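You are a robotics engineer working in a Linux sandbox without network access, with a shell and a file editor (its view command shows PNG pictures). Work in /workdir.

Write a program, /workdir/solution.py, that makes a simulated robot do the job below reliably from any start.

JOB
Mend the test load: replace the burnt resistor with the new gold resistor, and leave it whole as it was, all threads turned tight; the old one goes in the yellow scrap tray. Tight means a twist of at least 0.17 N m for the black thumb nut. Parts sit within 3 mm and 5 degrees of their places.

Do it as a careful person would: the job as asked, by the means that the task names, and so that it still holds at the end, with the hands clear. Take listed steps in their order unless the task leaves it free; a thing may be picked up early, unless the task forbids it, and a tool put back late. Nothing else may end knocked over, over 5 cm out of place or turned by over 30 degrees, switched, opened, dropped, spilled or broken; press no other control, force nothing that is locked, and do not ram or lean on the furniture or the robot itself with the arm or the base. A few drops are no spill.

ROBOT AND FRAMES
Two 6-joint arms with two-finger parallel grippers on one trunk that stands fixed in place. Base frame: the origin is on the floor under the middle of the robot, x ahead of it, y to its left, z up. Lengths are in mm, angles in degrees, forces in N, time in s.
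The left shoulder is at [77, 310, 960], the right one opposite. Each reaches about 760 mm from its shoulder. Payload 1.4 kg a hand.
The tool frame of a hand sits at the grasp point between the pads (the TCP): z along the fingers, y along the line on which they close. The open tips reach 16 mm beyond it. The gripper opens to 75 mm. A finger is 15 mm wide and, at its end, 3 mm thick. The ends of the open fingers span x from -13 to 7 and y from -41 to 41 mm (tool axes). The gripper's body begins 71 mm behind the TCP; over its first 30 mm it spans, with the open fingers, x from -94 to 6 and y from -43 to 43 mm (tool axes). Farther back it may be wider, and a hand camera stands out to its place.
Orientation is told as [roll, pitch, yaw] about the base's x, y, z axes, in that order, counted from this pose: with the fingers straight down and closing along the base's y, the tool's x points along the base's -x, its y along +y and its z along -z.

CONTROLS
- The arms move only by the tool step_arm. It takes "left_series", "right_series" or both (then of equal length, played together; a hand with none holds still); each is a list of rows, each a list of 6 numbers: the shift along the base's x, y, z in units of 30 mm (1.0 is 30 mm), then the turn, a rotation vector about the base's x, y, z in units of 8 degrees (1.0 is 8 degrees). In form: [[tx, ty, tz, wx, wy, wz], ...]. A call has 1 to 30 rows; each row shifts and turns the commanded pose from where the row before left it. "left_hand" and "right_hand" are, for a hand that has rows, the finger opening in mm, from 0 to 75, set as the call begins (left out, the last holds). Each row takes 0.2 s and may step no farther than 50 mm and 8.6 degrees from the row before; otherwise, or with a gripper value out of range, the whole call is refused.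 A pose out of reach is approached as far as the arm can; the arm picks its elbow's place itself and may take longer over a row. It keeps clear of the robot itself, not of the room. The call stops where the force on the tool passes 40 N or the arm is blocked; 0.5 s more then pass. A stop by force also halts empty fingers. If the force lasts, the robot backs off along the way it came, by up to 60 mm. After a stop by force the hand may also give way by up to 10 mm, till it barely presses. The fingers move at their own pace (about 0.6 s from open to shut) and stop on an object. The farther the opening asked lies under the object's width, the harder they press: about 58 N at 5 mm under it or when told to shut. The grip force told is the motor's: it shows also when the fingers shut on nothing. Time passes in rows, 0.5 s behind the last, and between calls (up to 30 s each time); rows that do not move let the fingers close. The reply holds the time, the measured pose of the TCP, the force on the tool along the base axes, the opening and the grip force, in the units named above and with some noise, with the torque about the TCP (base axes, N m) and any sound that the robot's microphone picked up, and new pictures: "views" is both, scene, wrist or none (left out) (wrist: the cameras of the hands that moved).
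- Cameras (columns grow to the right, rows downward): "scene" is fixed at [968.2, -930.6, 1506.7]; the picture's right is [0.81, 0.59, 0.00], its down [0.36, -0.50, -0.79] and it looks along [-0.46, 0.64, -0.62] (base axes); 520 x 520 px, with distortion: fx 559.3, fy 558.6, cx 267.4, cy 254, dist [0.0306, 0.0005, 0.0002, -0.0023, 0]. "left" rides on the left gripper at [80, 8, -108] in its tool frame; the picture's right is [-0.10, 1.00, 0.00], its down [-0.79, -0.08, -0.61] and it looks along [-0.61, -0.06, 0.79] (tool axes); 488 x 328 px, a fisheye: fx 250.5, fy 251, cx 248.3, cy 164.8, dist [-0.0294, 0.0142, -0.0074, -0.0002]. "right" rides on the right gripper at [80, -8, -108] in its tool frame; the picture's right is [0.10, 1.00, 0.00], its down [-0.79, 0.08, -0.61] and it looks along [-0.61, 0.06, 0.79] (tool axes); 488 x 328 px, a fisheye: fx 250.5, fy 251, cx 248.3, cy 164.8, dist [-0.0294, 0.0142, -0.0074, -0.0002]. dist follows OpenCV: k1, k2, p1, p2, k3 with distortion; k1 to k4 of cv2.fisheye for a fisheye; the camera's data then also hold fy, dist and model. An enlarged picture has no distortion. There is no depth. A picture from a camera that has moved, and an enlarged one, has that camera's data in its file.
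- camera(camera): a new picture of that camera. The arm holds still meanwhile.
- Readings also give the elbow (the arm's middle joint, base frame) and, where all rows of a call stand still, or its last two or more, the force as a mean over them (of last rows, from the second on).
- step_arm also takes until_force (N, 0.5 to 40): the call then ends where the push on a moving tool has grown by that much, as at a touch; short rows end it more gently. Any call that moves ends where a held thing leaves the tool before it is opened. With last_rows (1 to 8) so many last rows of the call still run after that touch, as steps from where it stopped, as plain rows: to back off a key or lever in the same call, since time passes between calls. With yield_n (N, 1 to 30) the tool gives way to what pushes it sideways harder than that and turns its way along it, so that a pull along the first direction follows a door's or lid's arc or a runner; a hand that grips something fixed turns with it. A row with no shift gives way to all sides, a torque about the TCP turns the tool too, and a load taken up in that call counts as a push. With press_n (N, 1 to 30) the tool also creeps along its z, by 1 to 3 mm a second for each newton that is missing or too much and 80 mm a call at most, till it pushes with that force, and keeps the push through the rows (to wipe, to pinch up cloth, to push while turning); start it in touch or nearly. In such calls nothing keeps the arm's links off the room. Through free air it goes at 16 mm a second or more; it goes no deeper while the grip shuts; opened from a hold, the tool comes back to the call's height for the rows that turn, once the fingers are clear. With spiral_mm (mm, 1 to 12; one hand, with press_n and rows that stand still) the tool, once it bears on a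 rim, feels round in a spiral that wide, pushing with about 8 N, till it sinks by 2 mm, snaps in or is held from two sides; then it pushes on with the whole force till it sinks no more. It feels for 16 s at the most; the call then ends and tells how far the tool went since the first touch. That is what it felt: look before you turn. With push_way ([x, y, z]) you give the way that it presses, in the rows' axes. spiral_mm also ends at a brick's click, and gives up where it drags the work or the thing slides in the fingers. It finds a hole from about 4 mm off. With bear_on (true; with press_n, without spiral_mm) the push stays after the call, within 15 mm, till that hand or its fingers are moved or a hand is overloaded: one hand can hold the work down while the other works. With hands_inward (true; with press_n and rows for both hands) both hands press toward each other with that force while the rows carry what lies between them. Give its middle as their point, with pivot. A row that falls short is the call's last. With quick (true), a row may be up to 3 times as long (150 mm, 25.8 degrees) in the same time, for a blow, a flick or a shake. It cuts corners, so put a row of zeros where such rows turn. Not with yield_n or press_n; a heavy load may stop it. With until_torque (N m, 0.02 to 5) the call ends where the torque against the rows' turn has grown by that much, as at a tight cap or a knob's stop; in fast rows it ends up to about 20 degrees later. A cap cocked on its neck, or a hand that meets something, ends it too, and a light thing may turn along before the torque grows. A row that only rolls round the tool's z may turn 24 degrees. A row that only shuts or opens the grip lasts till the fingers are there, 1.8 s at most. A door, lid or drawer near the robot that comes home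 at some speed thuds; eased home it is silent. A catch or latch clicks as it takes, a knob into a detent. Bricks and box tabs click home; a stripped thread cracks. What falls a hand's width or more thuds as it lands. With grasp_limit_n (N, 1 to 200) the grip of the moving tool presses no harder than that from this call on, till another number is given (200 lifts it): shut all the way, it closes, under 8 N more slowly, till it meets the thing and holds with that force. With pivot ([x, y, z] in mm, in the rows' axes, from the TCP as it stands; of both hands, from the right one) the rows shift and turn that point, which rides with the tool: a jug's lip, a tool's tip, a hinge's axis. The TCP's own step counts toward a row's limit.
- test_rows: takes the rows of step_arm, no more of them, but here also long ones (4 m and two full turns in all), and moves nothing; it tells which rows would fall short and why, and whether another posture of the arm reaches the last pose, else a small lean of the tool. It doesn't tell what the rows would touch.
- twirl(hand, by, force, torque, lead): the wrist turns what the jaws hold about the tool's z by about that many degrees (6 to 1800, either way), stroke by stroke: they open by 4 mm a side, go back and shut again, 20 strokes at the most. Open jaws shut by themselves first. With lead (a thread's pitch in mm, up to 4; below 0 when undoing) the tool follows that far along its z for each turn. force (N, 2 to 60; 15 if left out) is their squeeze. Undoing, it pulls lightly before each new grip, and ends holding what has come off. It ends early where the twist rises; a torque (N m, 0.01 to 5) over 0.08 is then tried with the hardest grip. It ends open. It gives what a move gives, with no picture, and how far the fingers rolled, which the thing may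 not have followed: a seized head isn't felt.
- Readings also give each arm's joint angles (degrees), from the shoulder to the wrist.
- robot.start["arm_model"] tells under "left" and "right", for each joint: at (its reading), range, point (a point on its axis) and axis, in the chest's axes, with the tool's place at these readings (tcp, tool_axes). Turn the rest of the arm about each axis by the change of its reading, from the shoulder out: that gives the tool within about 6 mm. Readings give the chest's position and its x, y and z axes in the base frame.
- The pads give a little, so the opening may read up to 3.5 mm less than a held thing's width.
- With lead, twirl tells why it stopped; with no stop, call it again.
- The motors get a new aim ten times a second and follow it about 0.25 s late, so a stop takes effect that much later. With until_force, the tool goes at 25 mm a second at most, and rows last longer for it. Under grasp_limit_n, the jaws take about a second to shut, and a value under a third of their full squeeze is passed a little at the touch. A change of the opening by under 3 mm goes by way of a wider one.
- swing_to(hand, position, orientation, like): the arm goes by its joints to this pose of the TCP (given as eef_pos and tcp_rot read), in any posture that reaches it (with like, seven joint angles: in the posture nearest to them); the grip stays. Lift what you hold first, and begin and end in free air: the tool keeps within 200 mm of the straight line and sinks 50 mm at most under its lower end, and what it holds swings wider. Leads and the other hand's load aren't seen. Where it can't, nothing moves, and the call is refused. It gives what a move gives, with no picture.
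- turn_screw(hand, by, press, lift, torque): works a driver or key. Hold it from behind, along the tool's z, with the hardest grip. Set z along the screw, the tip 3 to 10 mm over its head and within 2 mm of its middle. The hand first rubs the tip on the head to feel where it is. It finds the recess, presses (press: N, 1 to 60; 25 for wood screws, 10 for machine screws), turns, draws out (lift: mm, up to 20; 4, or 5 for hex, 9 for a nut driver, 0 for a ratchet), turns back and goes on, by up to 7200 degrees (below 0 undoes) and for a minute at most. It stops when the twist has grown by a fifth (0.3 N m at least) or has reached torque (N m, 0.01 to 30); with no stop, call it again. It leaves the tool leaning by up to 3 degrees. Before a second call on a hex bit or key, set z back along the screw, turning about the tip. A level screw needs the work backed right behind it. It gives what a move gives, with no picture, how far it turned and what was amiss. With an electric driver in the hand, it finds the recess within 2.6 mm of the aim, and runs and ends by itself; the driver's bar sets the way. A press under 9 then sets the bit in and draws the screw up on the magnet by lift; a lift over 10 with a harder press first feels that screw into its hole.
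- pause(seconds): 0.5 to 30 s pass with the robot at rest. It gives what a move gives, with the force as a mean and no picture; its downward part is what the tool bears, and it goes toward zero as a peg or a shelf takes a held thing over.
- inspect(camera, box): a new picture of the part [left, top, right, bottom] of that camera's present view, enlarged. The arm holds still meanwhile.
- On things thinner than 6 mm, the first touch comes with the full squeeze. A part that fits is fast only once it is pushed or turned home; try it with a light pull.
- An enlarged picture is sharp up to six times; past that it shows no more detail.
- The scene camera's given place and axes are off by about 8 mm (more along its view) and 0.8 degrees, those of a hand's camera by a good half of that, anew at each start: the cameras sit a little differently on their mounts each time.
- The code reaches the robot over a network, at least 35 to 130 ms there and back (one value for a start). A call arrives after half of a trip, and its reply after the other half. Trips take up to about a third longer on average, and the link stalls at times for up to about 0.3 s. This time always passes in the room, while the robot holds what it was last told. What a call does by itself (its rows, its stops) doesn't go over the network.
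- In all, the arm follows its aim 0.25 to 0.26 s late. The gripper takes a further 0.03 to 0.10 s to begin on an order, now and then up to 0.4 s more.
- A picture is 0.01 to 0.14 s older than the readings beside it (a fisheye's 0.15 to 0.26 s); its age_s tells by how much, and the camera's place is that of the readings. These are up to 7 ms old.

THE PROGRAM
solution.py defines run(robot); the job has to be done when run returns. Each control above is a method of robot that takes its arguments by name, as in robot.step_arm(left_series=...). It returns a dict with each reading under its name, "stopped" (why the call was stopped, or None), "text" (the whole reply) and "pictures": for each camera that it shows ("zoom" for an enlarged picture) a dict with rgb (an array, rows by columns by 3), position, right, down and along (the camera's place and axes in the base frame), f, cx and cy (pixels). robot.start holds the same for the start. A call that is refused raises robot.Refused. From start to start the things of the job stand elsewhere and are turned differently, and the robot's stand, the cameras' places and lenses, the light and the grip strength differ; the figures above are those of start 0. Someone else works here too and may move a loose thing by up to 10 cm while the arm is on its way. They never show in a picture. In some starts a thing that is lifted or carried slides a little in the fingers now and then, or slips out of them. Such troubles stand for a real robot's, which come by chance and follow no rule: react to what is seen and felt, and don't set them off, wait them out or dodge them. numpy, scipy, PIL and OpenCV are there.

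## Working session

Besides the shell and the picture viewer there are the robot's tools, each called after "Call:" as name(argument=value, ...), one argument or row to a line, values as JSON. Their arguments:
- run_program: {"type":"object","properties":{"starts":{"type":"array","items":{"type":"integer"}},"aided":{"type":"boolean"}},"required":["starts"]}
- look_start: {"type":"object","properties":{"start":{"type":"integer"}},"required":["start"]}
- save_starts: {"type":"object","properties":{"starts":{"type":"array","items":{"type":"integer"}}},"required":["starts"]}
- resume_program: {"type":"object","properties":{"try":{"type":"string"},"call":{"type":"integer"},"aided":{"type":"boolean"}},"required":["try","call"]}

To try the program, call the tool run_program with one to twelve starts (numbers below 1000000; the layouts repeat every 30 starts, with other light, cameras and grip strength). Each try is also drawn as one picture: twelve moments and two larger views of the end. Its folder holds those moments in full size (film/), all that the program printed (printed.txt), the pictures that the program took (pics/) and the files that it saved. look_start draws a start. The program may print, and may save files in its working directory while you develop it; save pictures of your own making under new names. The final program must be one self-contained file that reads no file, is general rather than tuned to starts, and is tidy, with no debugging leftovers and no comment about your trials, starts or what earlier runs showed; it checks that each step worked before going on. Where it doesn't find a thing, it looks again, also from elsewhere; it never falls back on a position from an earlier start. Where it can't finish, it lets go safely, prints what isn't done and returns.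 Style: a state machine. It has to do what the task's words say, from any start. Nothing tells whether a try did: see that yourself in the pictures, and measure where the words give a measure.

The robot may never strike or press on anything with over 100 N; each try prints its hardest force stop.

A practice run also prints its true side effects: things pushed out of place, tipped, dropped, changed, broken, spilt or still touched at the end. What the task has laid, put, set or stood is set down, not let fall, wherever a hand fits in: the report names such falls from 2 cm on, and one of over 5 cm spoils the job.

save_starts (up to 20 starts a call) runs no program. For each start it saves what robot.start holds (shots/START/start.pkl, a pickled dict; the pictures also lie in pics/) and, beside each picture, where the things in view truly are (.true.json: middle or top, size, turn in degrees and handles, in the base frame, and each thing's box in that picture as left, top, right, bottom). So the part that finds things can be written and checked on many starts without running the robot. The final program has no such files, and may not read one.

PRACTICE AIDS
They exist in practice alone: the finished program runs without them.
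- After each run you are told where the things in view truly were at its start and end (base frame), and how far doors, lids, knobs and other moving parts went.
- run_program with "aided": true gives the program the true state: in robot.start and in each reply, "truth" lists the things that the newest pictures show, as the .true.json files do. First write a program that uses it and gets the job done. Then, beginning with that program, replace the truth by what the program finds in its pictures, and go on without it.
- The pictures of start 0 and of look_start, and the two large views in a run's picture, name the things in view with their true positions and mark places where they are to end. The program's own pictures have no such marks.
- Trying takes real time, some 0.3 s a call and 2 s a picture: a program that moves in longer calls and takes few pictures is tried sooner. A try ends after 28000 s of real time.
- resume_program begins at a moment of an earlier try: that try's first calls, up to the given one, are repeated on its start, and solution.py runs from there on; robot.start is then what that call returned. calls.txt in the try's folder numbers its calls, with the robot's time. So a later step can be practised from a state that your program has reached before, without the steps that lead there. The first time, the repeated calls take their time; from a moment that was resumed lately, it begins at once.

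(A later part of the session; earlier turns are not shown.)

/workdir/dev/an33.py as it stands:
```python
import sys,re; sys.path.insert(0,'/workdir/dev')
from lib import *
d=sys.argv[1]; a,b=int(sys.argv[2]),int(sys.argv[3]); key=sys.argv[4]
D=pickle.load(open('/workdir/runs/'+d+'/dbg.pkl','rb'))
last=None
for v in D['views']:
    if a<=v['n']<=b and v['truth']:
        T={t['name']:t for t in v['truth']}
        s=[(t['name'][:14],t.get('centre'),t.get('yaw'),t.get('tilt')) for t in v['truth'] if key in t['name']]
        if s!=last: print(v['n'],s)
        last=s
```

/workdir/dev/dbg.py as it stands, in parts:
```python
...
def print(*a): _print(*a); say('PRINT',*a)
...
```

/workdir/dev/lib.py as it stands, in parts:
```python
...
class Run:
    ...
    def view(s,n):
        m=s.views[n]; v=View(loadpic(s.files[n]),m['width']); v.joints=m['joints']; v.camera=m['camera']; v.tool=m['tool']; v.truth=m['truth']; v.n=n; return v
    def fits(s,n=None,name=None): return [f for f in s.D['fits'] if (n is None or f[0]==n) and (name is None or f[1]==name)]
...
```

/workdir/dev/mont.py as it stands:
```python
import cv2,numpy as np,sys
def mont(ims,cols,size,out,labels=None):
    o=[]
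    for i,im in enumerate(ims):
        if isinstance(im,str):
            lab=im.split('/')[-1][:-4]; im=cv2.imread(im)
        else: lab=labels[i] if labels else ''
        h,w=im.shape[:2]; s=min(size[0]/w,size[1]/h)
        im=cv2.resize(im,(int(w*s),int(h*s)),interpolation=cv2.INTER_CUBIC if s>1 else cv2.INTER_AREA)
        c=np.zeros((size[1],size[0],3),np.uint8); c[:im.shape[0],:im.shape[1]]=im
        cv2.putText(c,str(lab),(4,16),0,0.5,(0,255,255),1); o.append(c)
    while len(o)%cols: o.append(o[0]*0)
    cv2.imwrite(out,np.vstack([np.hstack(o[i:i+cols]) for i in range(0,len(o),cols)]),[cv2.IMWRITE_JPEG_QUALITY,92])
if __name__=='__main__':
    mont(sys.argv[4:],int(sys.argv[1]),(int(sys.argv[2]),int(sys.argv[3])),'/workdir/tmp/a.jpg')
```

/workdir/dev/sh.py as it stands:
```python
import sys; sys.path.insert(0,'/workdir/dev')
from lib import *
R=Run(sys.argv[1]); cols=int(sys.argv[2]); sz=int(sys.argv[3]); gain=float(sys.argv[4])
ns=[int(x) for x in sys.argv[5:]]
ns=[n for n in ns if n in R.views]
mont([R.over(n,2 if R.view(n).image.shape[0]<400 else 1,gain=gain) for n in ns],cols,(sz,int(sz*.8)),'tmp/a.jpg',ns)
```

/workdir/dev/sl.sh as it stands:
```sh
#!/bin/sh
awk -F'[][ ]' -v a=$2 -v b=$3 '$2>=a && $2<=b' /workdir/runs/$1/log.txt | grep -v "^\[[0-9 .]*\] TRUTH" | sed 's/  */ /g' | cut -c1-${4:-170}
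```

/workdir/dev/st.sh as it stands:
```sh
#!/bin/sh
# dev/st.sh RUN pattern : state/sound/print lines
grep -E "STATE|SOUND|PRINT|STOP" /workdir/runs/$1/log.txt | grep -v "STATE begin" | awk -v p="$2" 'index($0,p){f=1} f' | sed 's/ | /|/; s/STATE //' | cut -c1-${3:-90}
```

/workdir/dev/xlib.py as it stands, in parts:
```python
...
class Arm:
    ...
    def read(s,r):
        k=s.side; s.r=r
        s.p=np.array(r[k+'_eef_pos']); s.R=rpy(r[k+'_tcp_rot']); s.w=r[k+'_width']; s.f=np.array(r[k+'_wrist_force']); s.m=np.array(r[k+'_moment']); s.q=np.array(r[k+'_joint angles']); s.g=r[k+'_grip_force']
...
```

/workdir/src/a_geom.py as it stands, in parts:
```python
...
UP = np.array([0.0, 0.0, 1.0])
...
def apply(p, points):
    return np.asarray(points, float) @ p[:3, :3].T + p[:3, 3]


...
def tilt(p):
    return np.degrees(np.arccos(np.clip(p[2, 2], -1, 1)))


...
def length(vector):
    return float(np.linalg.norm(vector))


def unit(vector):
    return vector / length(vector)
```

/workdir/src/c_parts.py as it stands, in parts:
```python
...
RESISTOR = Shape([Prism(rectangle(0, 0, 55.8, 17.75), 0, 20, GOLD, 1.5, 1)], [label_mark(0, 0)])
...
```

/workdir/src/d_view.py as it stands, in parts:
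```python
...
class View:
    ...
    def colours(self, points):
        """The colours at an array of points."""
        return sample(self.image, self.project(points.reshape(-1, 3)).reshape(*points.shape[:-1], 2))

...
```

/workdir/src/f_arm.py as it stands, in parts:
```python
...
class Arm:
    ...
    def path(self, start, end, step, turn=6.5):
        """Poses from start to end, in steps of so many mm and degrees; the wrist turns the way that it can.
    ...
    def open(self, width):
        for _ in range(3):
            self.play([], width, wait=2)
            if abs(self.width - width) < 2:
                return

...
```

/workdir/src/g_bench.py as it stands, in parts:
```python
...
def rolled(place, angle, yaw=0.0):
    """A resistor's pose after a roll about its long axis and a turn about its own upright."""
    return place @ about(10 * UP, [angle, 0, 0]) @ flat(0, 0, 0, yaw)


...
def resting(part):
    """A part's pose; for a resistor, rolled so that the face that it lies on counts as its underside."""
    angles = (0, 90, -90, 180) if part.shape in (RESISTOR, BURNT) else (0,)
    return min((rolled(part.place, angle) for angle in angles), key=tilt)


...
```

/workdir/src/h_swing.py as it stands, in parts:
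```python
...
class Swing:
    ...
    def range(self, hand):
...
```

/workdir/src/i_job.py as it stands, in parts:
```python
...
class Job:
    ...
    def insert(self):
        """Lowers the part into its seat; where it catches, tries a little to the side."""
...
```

```bash
cd /workdir && awk '/fit the heat sink/{f=1} /fit the cover/{f=0} f' runs/015_start25/log.txt | grep -E -A3 "STATE put_in" | grep "fit SINK\|fit case" | sed 's/  */ /g' | cut -c1-130; python dev/an33.py 015_start25 400 650 "sink" | awk 'NR%4==0' | cut -c1-100 | head -20; echo; awk '/fit the cover/{f=1} /fit the left/{f=0} f' runs/015_start0/log.txt | grep -E -A4 "STATE put_in" | grep "fit COVER\|fit case" | sed 's/  */ /g' | cut -c1-130;  echo; sh dev/st.sh 015_start7 "fit the new" 60 | head -32 | awk '{printf "%s ", $1 $3}'; awk '/fit the new/{f=1} /fit the heat/{f=0} f' runs/015_start7/log.txt | grep -E -A4 "STATE put_in" | grep "fit RES" | sed 's/  */ /g' | cut -c1-130
```

```text
[400 633.7] fit SINK [ -0.6 190.05 7.55] [-0.39 -0.56 90.41] d [ 1.83 0.58 -3.52] sup 0.63 162
[445 685.7] fit case12 [-1.24 -1.63 -0.87] [ 0.3 -0.11 -0.14] d [-1.24 -1.63 -0.87] sup 0.97 286
[446 685.7] fit SINK [ 3.33 1.59 33.31] [-0.11 -0.95 -0.3 ] d [ 3.35 3.22 -3.54] sup 0.35 164
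[491 736.8] fit case12 [-1.54 -1.54 -1.29] [ 0.53 -0.23 -0.23] d [-1.54 -1.54 -1.29] sup 0.98 312
[492 736.8] fit SINK [ 2.44 -1.23 33.82] [-1.48 -0.79 -1.16] d [ 3.52 1.39 -1.3 ] sup 0.41 170
[540 792.2] fit case12 [-1.64 -1.49 -0.58] [ 0.35 -0.12 -0.14] d [-1.64 -1.49 -0.58] sup 0.97 287
[541 792.2] fit SINK [ 2.72 1.56 33.41] [-0.32 -0.85 -0.1 ] d [ 3.74 3.7 -3.49] sup 0.36 164
[593 852.0] fit case12 [-2.12 -2.26 -1.11] [ 0.29 -0.19 -0.13] d [-2.12 -2.26 -1.11] sup 0.98 284
[594 852.0] fit SINK [ 2.62 1.61 33.28] [-0.07 -0.88 -0.17] d [ 3.81 3.69 -3.88] sup 0.34 163
[643 909.1] fit case12 [-1.42 -1.83 -0.85] [ 0.24 -0.2 -0.09] d [-1.42 -1.83 -0.85] sup 0.97 307
[644 909.1] fit SINK [ 3.25 -0.36 33.09] [-0.21 -1.03 -0.04] d [ 4.43 2.2 -1.98] sup 0.34 167
422 [('black heat sin', [507.0, 100.0, 873.0], -90.0, 0)]
463 [('black heat sin', [507.0, 98.0, 886.0], -90.0, 1)]
507 [('black heat sin', [509.0, 99.0, 866.0], -90.0, 0)]
540 [('black heat sin', [510.0, 99.0, 844.0], -90.0, 0)]
570 [('black heat sin', [509.0, 99.0, 872.0], -90.0, 1)]
612 [('black heat sin', [506.0, 99.0, 890.0], -90.0, 1)]
643 [('black heat sin', [510.0, 99.0, 844.0], -90.0, 0)]

[438 697.5] fit COVER [ 0.31 343.88 1.27] [0.26 0.36 0.07] d [ 0.94 0.14 -0.34] sup 0.84 343
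[481 746.9] fit case12 [-3.36 -1.24 4.13] [-0.56 -0.33 -0.54] d [-3.36 -1.24 4.13] sup 0.6 166
[482 746.9] fit COVER [ 2.23 -1.42 47.27] [-0.13 0.56 0.03] d [ 3.26 0.6 -4.67] sup 0.95 340
[529 803.2] fit case12 [-0.86 -0.38 0.11] [-0.32 0.08 -0.28] d [-0.86 -0.38 0.11] sup 0.95 139
[530 803.2] fit COVER [ 0.85 -1.28 50.98] [-0.26 0.16 -0. ] d [ 2.03 1.17 -0.71] sup 0.96 397

[300put_in|fit [302approach|fit [307grasp|fit [313lift|fit [317carry|fit [319insert|fit [330let_go|fit [332put_in|fit [336approach|fit [342grasp|fit [350lift|fit [354carry|fit [356insert|fit [378let_go|fit [380put_in|fit [383approach|fit [388grasp|fit [393lift|fit [397carry|fit [399insert|fit [434SOUND [434let_go|fit [436put_in|fit [439finish|fit [439put_in|fit [441approach|fit [446grasp|fit [451lift|fit [455carry|fit [457insert|fit [481let_go|fit [484put_in|fit [302 515.1] fit RESISTOR [ -0.59 136.85 5.85] [ 0.58 -0.86 -12.57] d [-2.72 1.51 2.64] sup 0.97 161
[335 553.2] fit RESISTOR [-0.53 -0.63 17.62] [-0.26 0.57 3.87] d [-0.53 -0.63 1.62] sup 0.41 83
[336 553.2] fit RESISTOR [-1.12 -2.32 15.64] [-1.59 4.2 1.5 ] d [-1.12 -2.32 -0.36] sup 0.96 103
[383 608.6] fit RESISTOR [-2.81 -0.38 17.7 ] [-0.31 0.28 2.82] d [-2.81 -0.38 1.7 ] sup 0.61 94
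[439 668.5] fit RESISTOR [ 0.94 -0.71 14.99] [-0.45 0.24 -0.02] d [ 0.94 -0.71 -1.01] sup 0.74 93
```

```bash
cd /workdir && sh dev/sl.sh 015_start7 313 336 175 | grep -v STATE;  python dev/an33.py 015_start7 300 440 "gold res" | sed "s/('gold resistor', \[41[01].0, -\?4[123].0, 826.0\], -90.0, 0)//g" | cut -c1-100
```

```text
[313 530.4] grasp.shut at [ -1.3 138.4 24.9] [-13. 22. -0.] err [-0.9 0.3 -1. -0.2 0.2 -0.1] F [-1.1 -0.4 -0.3] M [ 0.03 -0.04 0. ] w 17.2 32.8
[314 531.4] lift.feel at [ -1.2 138.3 28.9] [-13. 22. -0.] err [-0.8 0.2 0.3 -0.2 0.2 -0.1] F [-0.2 -0.5 -2.3] M [ 0.02 -0.03 0.01] w 17.2 33.3
[315 532.4] lift.feel at [ -1.2 138.2 31.5] [-13. 22. -0.] err [-0.8 0.1 0.2 -0.2 0.2 -0.1] F [-0.2 0.3 -2.2] M [ 0.04 -0.05 0.01] w 17.2 33.5
[316 533.4] lift.feel at [ -0.5 138. 34.7] [-13. 22. -0.] err [-0.1 -0.1 0.8 -0.2 0.2 -0.1] F [-0.9 -1.5 -2.7] M [ 0.02 -0.02 0.05] w 17.2 32.8
[317 534.8] lift.go at [ -0.5 139.1 47.2] [-13. 22. -0.] err [ 0. 1.1 0.5 -0. -0. 0.2] F [ 0.1 -0.4 -3.3] M [ 0.03 -0.03 0.02] w 17.2 33.3
[318 534.8] fit RESISTOR [ 1.03 138.54 29.61] [ 0.95 -0.83 -11.78] d [ 0.45 -0.42 -0.61] sup 0.8 90
[319 538.0] travel.go at [-1.4 -1.7 57. ] [-0. 21. -1.] err [-0.1 -2.4 -1.7 -0. -0. 0.2] F [ 0.6 0. -0.1] M [ 0. 0.03 -0.02] w 17.2 33.2
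[320 538.0] fit case12 [-0.59 -0.69 -0.1 ] [-0.07 -0.05 -0.2 ] d [-0.59 -0.69 -0.1 ] sup 0.93 462
[321 538.0] fit RESISTOR [ 0.6 -1.73 39.6 ] [ 0.14 -0.19 0.39] d [ 0.05 -0.01 0.04] sup 0.78 87
[322 540.3] align.settle at [-1.9 1.1 44.1] [-0. 21. -2.] err [-0.5 0.4 -0.5 -0.1 0. 0. ] F [ 2. -2.6 0.7] M [0.05 0.01 0.02] w 17.2 32.7
[323 542.1] align.settle at [-1.2 0.9 44. ] [-1. 21. -2.] err [ 0.2 0.2 -0.7 -0.1 -0.1 -0.1] F [0.4 0.3 0.8] M [0.02 0.02 0. ] w 17.2 34.0
[324 542.1] fit case12 [ 0.35 0.86 -0.34] [0.04 0.04 0.07] d [ 0.35 0.86 -0.34] sup 0.91 447
[325 542.1] fit RESISTOR [-0.13 -0.62 26.48] [-0.01 -0.1 -0.19] d [ 0. 0.03 -0.34] sup 0.79 88
[326 543.6] insert.feel at [-1.6 -0.2 43. ] [-1. 21. -2.] err [ 0.1 -0.1 0.5 -0.1 0. -0.1] F [0.7 0. 0.3] M [ 0.07 0.03 -0.02] w 17.2 33.0
[327 544.6] insert.feel at [-1.6 -0.5 40.2] [-1. 21. -2.] err [ 0.1 -0.4 -0. -0. 0. -0.2] F [-0.5 -0.5 0.8] M [0.03 0.05 0.03] w 17.2 32.7
[328 545.6] insert.feel at [-1.7 0. 37.7] [-1. 21. -2.] err [-0. 0.1 -0.2 0. 0. -0.1] F [ 1.5 -1.3 3.8] M [ 0.03 0.05 -0.02] w 17.2 33.2
[329 546.6] insert.feel at [-1.9 0.2 36.7] [-1. 21. -2.] err [-0.2 0.2 1. 0. 0. -0.1] F [ 1.8 -2. 6. ] M [0.11 0.16 0.04] w 17.2 33.4
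[330 547.6] insert.feel at [-1.8 0. 36.2] [-1. 21. -2.] err [-0.1 0.2 2.8 -0. 0. -0.2] F [ 0.7 -1.2 8. ] M [0.04 0.21 0.03] w 17.2 33.2
[331 548.8] let_go.open at [-2.5 -0.3 33.6] [-1. 21. -1.] err [-0.7 -0.2 0.3 0.2 0.2 -0.3] F [-0.4 -1.1 1.3] M [ 0.04 0.01 -0.03] w 32.1 0.0
[332 550.4] let_go.go at [-2.2 -1.2 66.7] [-1. 21. -2.] err [ 0.2 -0.8 3.1 -0.3 0.1 -0.2] F [-2.7 2.6 -1.5] M [ 0. -0.06 0.02] w 32.1 0.1
[333 553.2] travel.go at [-43.4 32.4 108.5] [-38. 8. -0.] err [-0. -1.4 2.5 -0.2 -0.2 -0. ] F [ 3.2 -2.4 0.5] M [ 0.05 -0.04 0. ] w 32.1 0.0
[334 553.2] fit case12 [-1.45 -1.78 0.41] [ 0.02 0.06 -0.27] d [-1.45 -1.78 0.41] sup 0.96 425
[335 553.2] fit RESISTOR [-0.53 -0.63 17.62] [-0.26 0.57 3.87] d [-0.53 -0.63 1.62] sup 0.41 83
[336 553.2] fit RESISTOR [-1.12 -2.32 15.64] [-1.59 4.2 1.5 ] d [-1.12 -2.32 -0.36] sup 0.96 103
300 [, ('gold resistor', [407.0, 138.0, 818.0], -102.0, 0), ]
318 [, ('gold resistor', [407.0, 138.0, 840.0], -102.0, 1), ]
320 [, ('gold resistor', [408.0, -2.0, 851.0], -90.0, 2), ]
324 [, ('gold resistor', [407.0, -1.0, 838.0], -90.0, 2), ]
334 [, ('gold resistor', [407.0, -1.0, 828.0], -89.0, 5), ]
355 [, ('gold resistor', [407.0, -2.0, 852.0], -89.0, 5), ]
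357 [, ('gold resistor', [408.0, -2.0, 849.0], -91.0, 4), ]
363 [, ('gold resistor', [408.0, -3.0, 837.0], -91.0, 4), ]
367 [, ('gold resistor', [410.0, -1.0, 836.0], -90.0, 3), ]
372 [, ('gold resistor', [408.0, -1.0, 836.0], -90.0, 2), ]
382 [, ('gold resistor', [408.0, 0.0, 828.0], -90.0, 5), ]
398 [, ('gold resistor', [407.0, 0.0, 850.0], -90.0, 6), ]
400 [, ('gold resistor', [407.0, -2.0, 848.0], -91.0, 4), ]
405 [, ('gold resistor', [408.0, -3.0, 836.0], -91.0, 4), ]
409 [, ('gold resistor', [414.0, -1.0, 834.0], -91.0, 2), ]
416 [, ('gold resistor', [415.0, -1.0, 834.0], -91.0, 1), ]
421 [, ('gold resistor', [411.0, -2.0, 835.0], -90.0, 1), ]
425 [, ('gold resistor', [410.0, 0.0, 836.0], -90.0, 1), ]
429 [, ('gold resistor', [411.0, -1.0, 834.0], -90.0, 1), ]
438 [, ('gold resistor', [410.0, 0.0, 826.0], -90.0, 0), ]
```

```bash
cd /workdir && cat > dev/an42.py <<'E'
import sys,re; sys.path.insert(0,'/workdir/dev')
from lib import *
# error of held-part fits over the case against truth (relative to the case)
name={'RESISTOR':('gold resistor',10),'SINK':('black heat sink',8),'COVER':('red vented cover',12),'NUT':('black thumb nut',7.5)}[sys.argv[1]]
for d in sorted(sum((glob.glob('/workdir/runs/%s_start*'%r) for r in sys.argv[2:]),[])):
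    R=Run(os.path.basename(d)); L=open(d+'/log.txt').read()
    st=[(int(a),b) for a,b in re.findall(r'\[(\d+) [\d.]+\] STATE (\w+)',L)]
    out=[]
    for f in R.fits(name=sys.argv[1]):
        n=f[0]; s=[b for a,b in st if a<n][-1]
        if s not in('insert','start_thread') or f[4]<.3 or f[3][2,3]>{'RESISTOR':31,'SINK':72,'COVER':72,'NUT':70}[sys.argv[1]] or (sys.argv[1]=='COVER' and f[3][2,3]<56): continue
        T=R.views[n]['truth']; c=[t for t in T if t['name']=='test load case']
        if not c: continue
        c=np.array([*c[0]['centre'][:2],800]); P=apply(f[3],name[1]*UP)
        t=min([t for t in T if t['name']==name[0]],key=lambda t:length(t['centre']-c-P),default=None)
        if t: out.append(f"{(P-(t['centre']-c)).round(1)}t{t['tilt']}/{tilt(f[3]):.0f}")
    print(os.path.basename(d)[:3],R.start,*out[:4])
E
python dev/an42.py RESISTOR 014 015; python dev/sh.py 015_start7 3 480 1.2 307 318 321 325 336 439
```

```text
014 0 [ 0.7 -0.1  0.2]t1/0 [ 0.4 -0.   0.3]t0/0 [-1.3 -0.4  1.3]t1/2 [-1.4  0.3  0.4]t2/0
014 1
014 10 [0.2 0.2 1. ]t2/0
014 13 [-0.1 -0.   1.3]t2/0
014 22 [-0.9 -0.3  1. ]t2/0 [-0.1 -0.5  0.6]t2/0 [-1.  -0.5  2. ]t2/0
014 24 [ 0.5 -0.6  0.6]t2/0 [ 1.  -0.9  0.4]t1/0 [0.3 0.3 1.1]t2/0 [-0.5 -1.5  1.9]t1/0
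014 25 [0.7 0.1 0.9]t1/0
014 29 [ 0.4 -0.   0.7]t1/0 [ 1.  -0.4  0.5]t1/0 [0.4 0.7 0.5]t1/0 [-0.1 -0.4  1. ]t1/2
014 3 [0.4 0.3 0.3]t1/0 [0.6 0.2 1.2]t1/0
014 4 [-0.7  1.  -0.2]t1/0 [0.6 0.7 0.5]t1/0 [0.4 0.3 0.3]t1/0 [-0.3  0.5  1. ]t2/0
014 7 [0.5 0.1 0.1]t1/0 [1.  0.2 0.4]t1/0 [ 0.1 -0.3  1.2]t1/0 [0.2 0.1 0.2]t1/0
014 9
015 0 [ 0.7 -0.4  0.8]t1/0 [1.1 0.1 1.1]t1/0
015 1 [ 0.2  0.8 -0.1]t2/2 [0.  0.5 0.4]t1/0
015 10 [-0.  -0.1  0.5]t2/0 [ 0.1 -0.1  1.2]t2/0
015 13
015 16
015 18
015 24 [ 0.6 -0.5  0.5]t2/0
015 25 [0.4 0.2 0.9]t2/0
015 4
015 7 [ 2.8  0.4 -1.5]t2/0 [ 1.   0.  -0.6]t4/1 [ 2.5  0.3 -1.1]t3/2 [ 1.8  0.8 -0.3]t2/2
015 8 [ 0.  -0.3  1.4]t2/0 [0.  1.  0.1]t1/0 [0.2 1.1 1.2]t2/0
015 9 [ 0.4 -0.6  1.1]t1/1 [0.  0.3 1.3]t2/0
```

View /workdir/tmp/a.jpg

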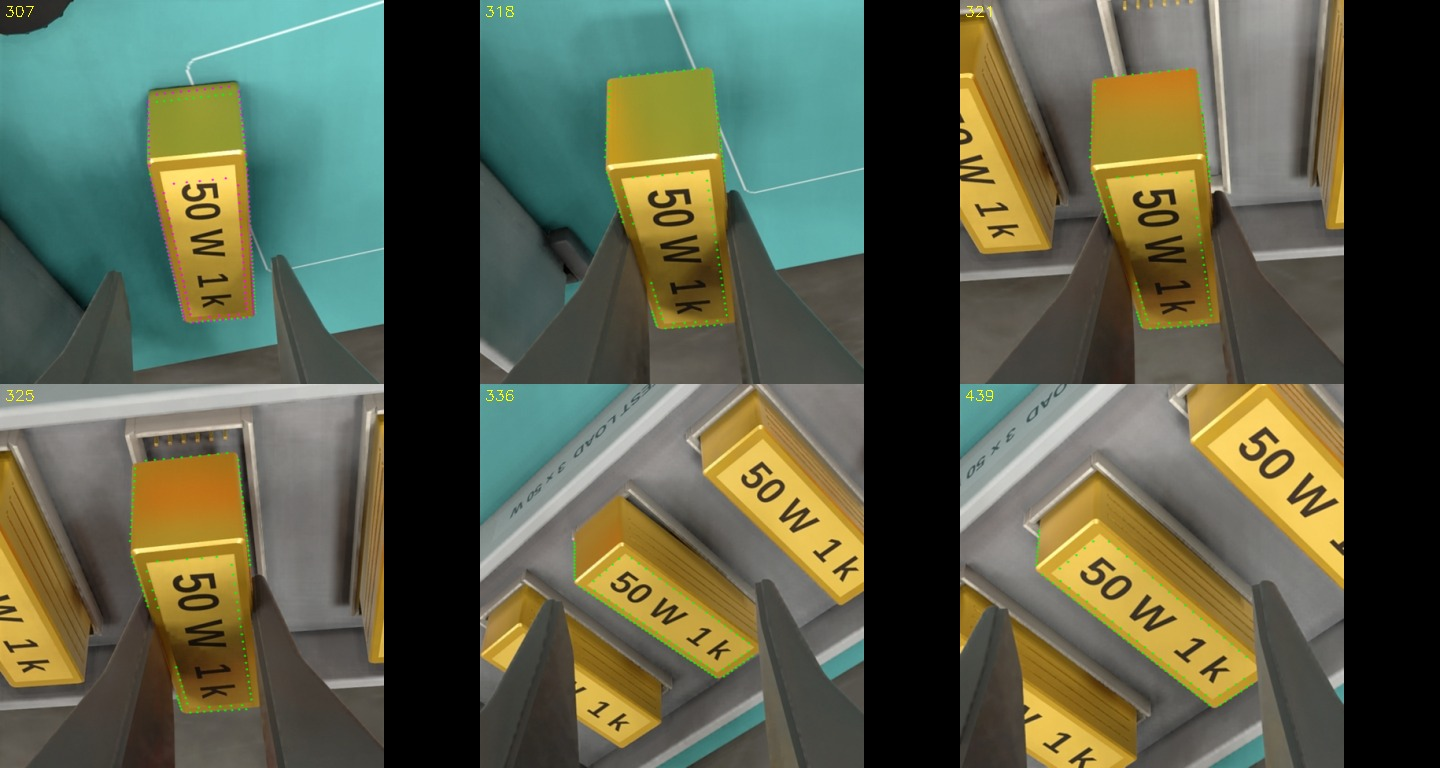

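```bash
cd /workdir && cat > dev/an43.py <<'E'
import sys; sys.path.insert(0,'/workdir/dev')
from lib import *
grid = np.stack(np.meshgrid(np.arange(-22, 22.1, .5), np.arange(-5, 5.1, .5), [20.5]), -1)[:, :, 0]
def pr(view,place):
    I=cv2.GaussianBlur(np.abs(view.colours(apply(place, grid))[..., :2].sum(2))+1,(0,0),1.6)
    return I/cv2.GaussianBlur(I,(61,1),10)-1
lab=[];pl=[]
for d in sorted(glob.glob('/workdir/runs/01[45]_start*')):
    R=Run(os.path.basename(d)); seen=set(); k=0
    for f in R.fits(name='BLOCK'):
        if f[4]<.5 or f[0] in seen or f[0] not in R.files: continue
        T=R.views[f[0]]['truth']; c=[t for t in T if t['name']=='test load case']
        g=[t for t in T if t['name']=='gold resistor' and (t['centre'][2]!=826 or t['tilt'])]
        if not g or tilt(resting(type('P',(),dict(place=f[3],shape=RESISTOR))))>25: continue
        key=(tuple(g[0]['centre']),tuple((f[6][:3,3]/20).round()))
        if key in seen: continue
        seen|={f[0],key}; v=R.view(f[0]); v.camera=f[6]; row=[]
        for roll in(0,90,-90,180):
            sc=[]
            for doubt in range(-24,25,8):
                P=rolled(f[3],roll+doubt)
                if unit(v.eye-apply(P,20*UP))@P[:3,2]>.25:
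                    a=np.abs(pr(v,P)); sc.append([a.std(),np.median(a),np.percentile(a,35)])
            P=rolled(f[3],roll)
            if unit(v.eye-apply(P,20*UP))@P[:3,2]>.25:
                sc=np.max(sc,0).round(3)
                if g[0]['tilt']<30: (lab if P[2,2]>.7 else pl).append((*sc,R.start,f[0]))
                else: row.append((round(P[2,2],1),sc[1:].tolist()))
        if row: print(d[-11:],f[0],g[0]['tilt'],*row)
lab=np.array(lab);pl=np.array(pl)
print(len(lab),len(pl)); print('label low',lab[np.argsort(lab[:,1])[:5]].round(3).tolist()); print('plain high',pl[np.argsort(-pl[:,1])[:6]].round(3).tolist())
E
python dev/an43.py 2>&1 | sed 's/np.float64//g' | awk 'NR<=46 || /label|plain/'
```

```text
015_start13 328 90 ((1.0), [0.006000000052154064, 0.004000000189989805]) ((0.0), [0.0020000000949949026, 0.0010000000474974513])
015_start13 332 90 ((1.0), [0.004999999888241291, 0.003000000026077032]) ((-0.0), [0.003000000026077032, 0.0020000000949949026])
015_start13 339 90 ((0.2), [0.004000000189989805, 0.003000000026077032]) ((1.0), [0.035999998450279236, 0.008999999612569809])
015_start13 344 90 ((0.2), [0.004999999888241291, 0.004000000189989805]) ((1.0), [0.013000000268220901, 0.008999999612569809])
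015_start13 353 90 ((1.0), [0.004999999888241291, 0.004000000189989805]) ((0.0), [0.004000000189989805, 0.003000000026077032])
015_start13 360 90 ((0.2), [0.003000000026077032, 0.0020000000949949026]) ((1.0), [0.012000000104308128, 0.007000000216066837])
015_start13 363 90 ((0.1), [0.00800000037997961, 0.006000000052154064]) ((1.0), [0.014000000432133675, 0.009999999776482582])
015_start13 388 180 ((1.0), [0.003000000026077032, 0.0020000000949949026])
015_start13 391 180 ((1.0), [0.003000000026077032, 0.0020000000949949026])
015_start13 395 180 ((1.0), [0.004000000189989805, 0.003000000026077032])
015_start13 401 180 ((1.0), [0.0020000000949949026, 0.0010000000474974513])
015_start13 406 180 ((1.0), [0.003000000026077032, 0.0020000000949949026])
015_start13 411 180 ((1.0), [0.003000000026077032, 0.0020000000949949026]) ((-0.1), [0.006000000052154064, 0.004000000189989805])
015_start13 428 180 ((1.0), [0.0020000000949949026, 0.0020000000949949026])
015_start13 496 180 ((1.0), [0.125, 0.061000000685453415])
015_start18 23 90 ((1.0), [0.003000000026077032, 0.0020000000949949026])
015_start18 27 90 ((1.0), [0.010999999940395355, 0.008999999612569809])
015_start18 30 90 ((1.0), [0.008999999612569809, 0.006000000052154064])
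015_start18 59 180 ((1.0), [0.004999999888241291, 0.004000000189989805]) ((-0.1), [0.007000000216066837, 0.004999999888241291])
015_start18 63 180 ((1.0), [0.008999999612569809, 0.007000000216066837]) ((-0.2), [0.009999999776482582, 0.007000000216066837])
015_start18 80 180 ((1.0), [0.006000000052154064, 0.004000000189989805]) ((-0.1), [0.007000000216066837, 0.004000000189989805])
015_start18 118 180 ((1.0), [0.004000000189989805, 0.003000000026077032]) ((-0.1), [0.00800000037997961, 0.004999999888241291])
015_start18 122 180 ((1.0), [0.00800000037997961, 0.006000000052154064]) ((-0.2), [0.00800000037997961, 0.006000000052154064])
/015_start4 373 105 ((1.0), [0.012000000104308128, 0.006000000052154064])
/015_start4 376 105 ((1.0), [0.004000000189989805, 0.003000000026077032])
/015_start4 380 105 ((1.0), [0.0020000000949949026, 0.0010000000474974513])
/015_start4 386 105 ((1.0), [0.00800000037997961, 0.004999999888241291])
/015_start4 390 105 ((0.4), [0.004999999888241291, 0.003000000026077032]) ((0.9), [0.014000000432133675, 0.009999999776482582])
/015_start4 393 105 ((0.4), [0.007000000216066837, 0.004999999888241291]) ((0.9), [0.010999999940395355, 0.00800000037997961])
/015_start8 18 90 ((1.0), [0.003000000026077032, 0.0020000000949949026])
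/015_start8 22 90 ((-0.0), [0.13699999451637268, 0.07100000232458115]) ((1.0), [0.009999999776482582, 0.007000000216066837])
/015_start8 25 90 ((0.0), [0.15399999916553497, 0.07599999755620956]) ((1.0), [0.009999999776482582, 0.006000000052154064])
/015_start8 34 90 ((1.0), [0.003000000026077032, 0.0020000000949949026]) ((0.0), [0.10700000077486038, 0.05299999937415123])
/015_start8 38 90 ((-0.0), [0.14399999380111694, 0.06800000369548798]) ((1.0), [0.008999999612569809, 0.006000000052154064])
88 39
label low [[0.099, 0.096, 0.054, 25.0, 28.0], [0.098, 0.097, 0.046, 25.0, 28.0], [0.092, 0.099, 0.05, 3.0, 299.0], [0.103, 0.099, 0.04, 25.0, 343.0], [0.109, 0.102, 0.039, 25.0, 340.0]]
plain high [[0.041, 0.061, 0.04, 25.0, 340.0], [0.043, 0.042, 0.028, 25.0, 343.0], [0.036, 0.04, 0.027, 25.0, 340.0], [0.027, 0.039, 0.023, 16.0, 28.0], [0.022, 0.032, 0.022, 25.0, 28.0], [0.044, 0.027, 0.016, 25.0, 337.0]]
```

```bash
cd /workdir; wc -l src/*.py dev/dbg.py
```

```text
   88 src/a_geom.py
  128 src/b_shapes.py
   53 src/c_parts.py
  163 src/d_view.py
  146 src/e_chain.py
  198 src/f_arm.py
  426 src/g_bench.py
   89 src/h_swing.py
  463 src/i_job.py
   92 dev/dbg.py
 1846 total
```

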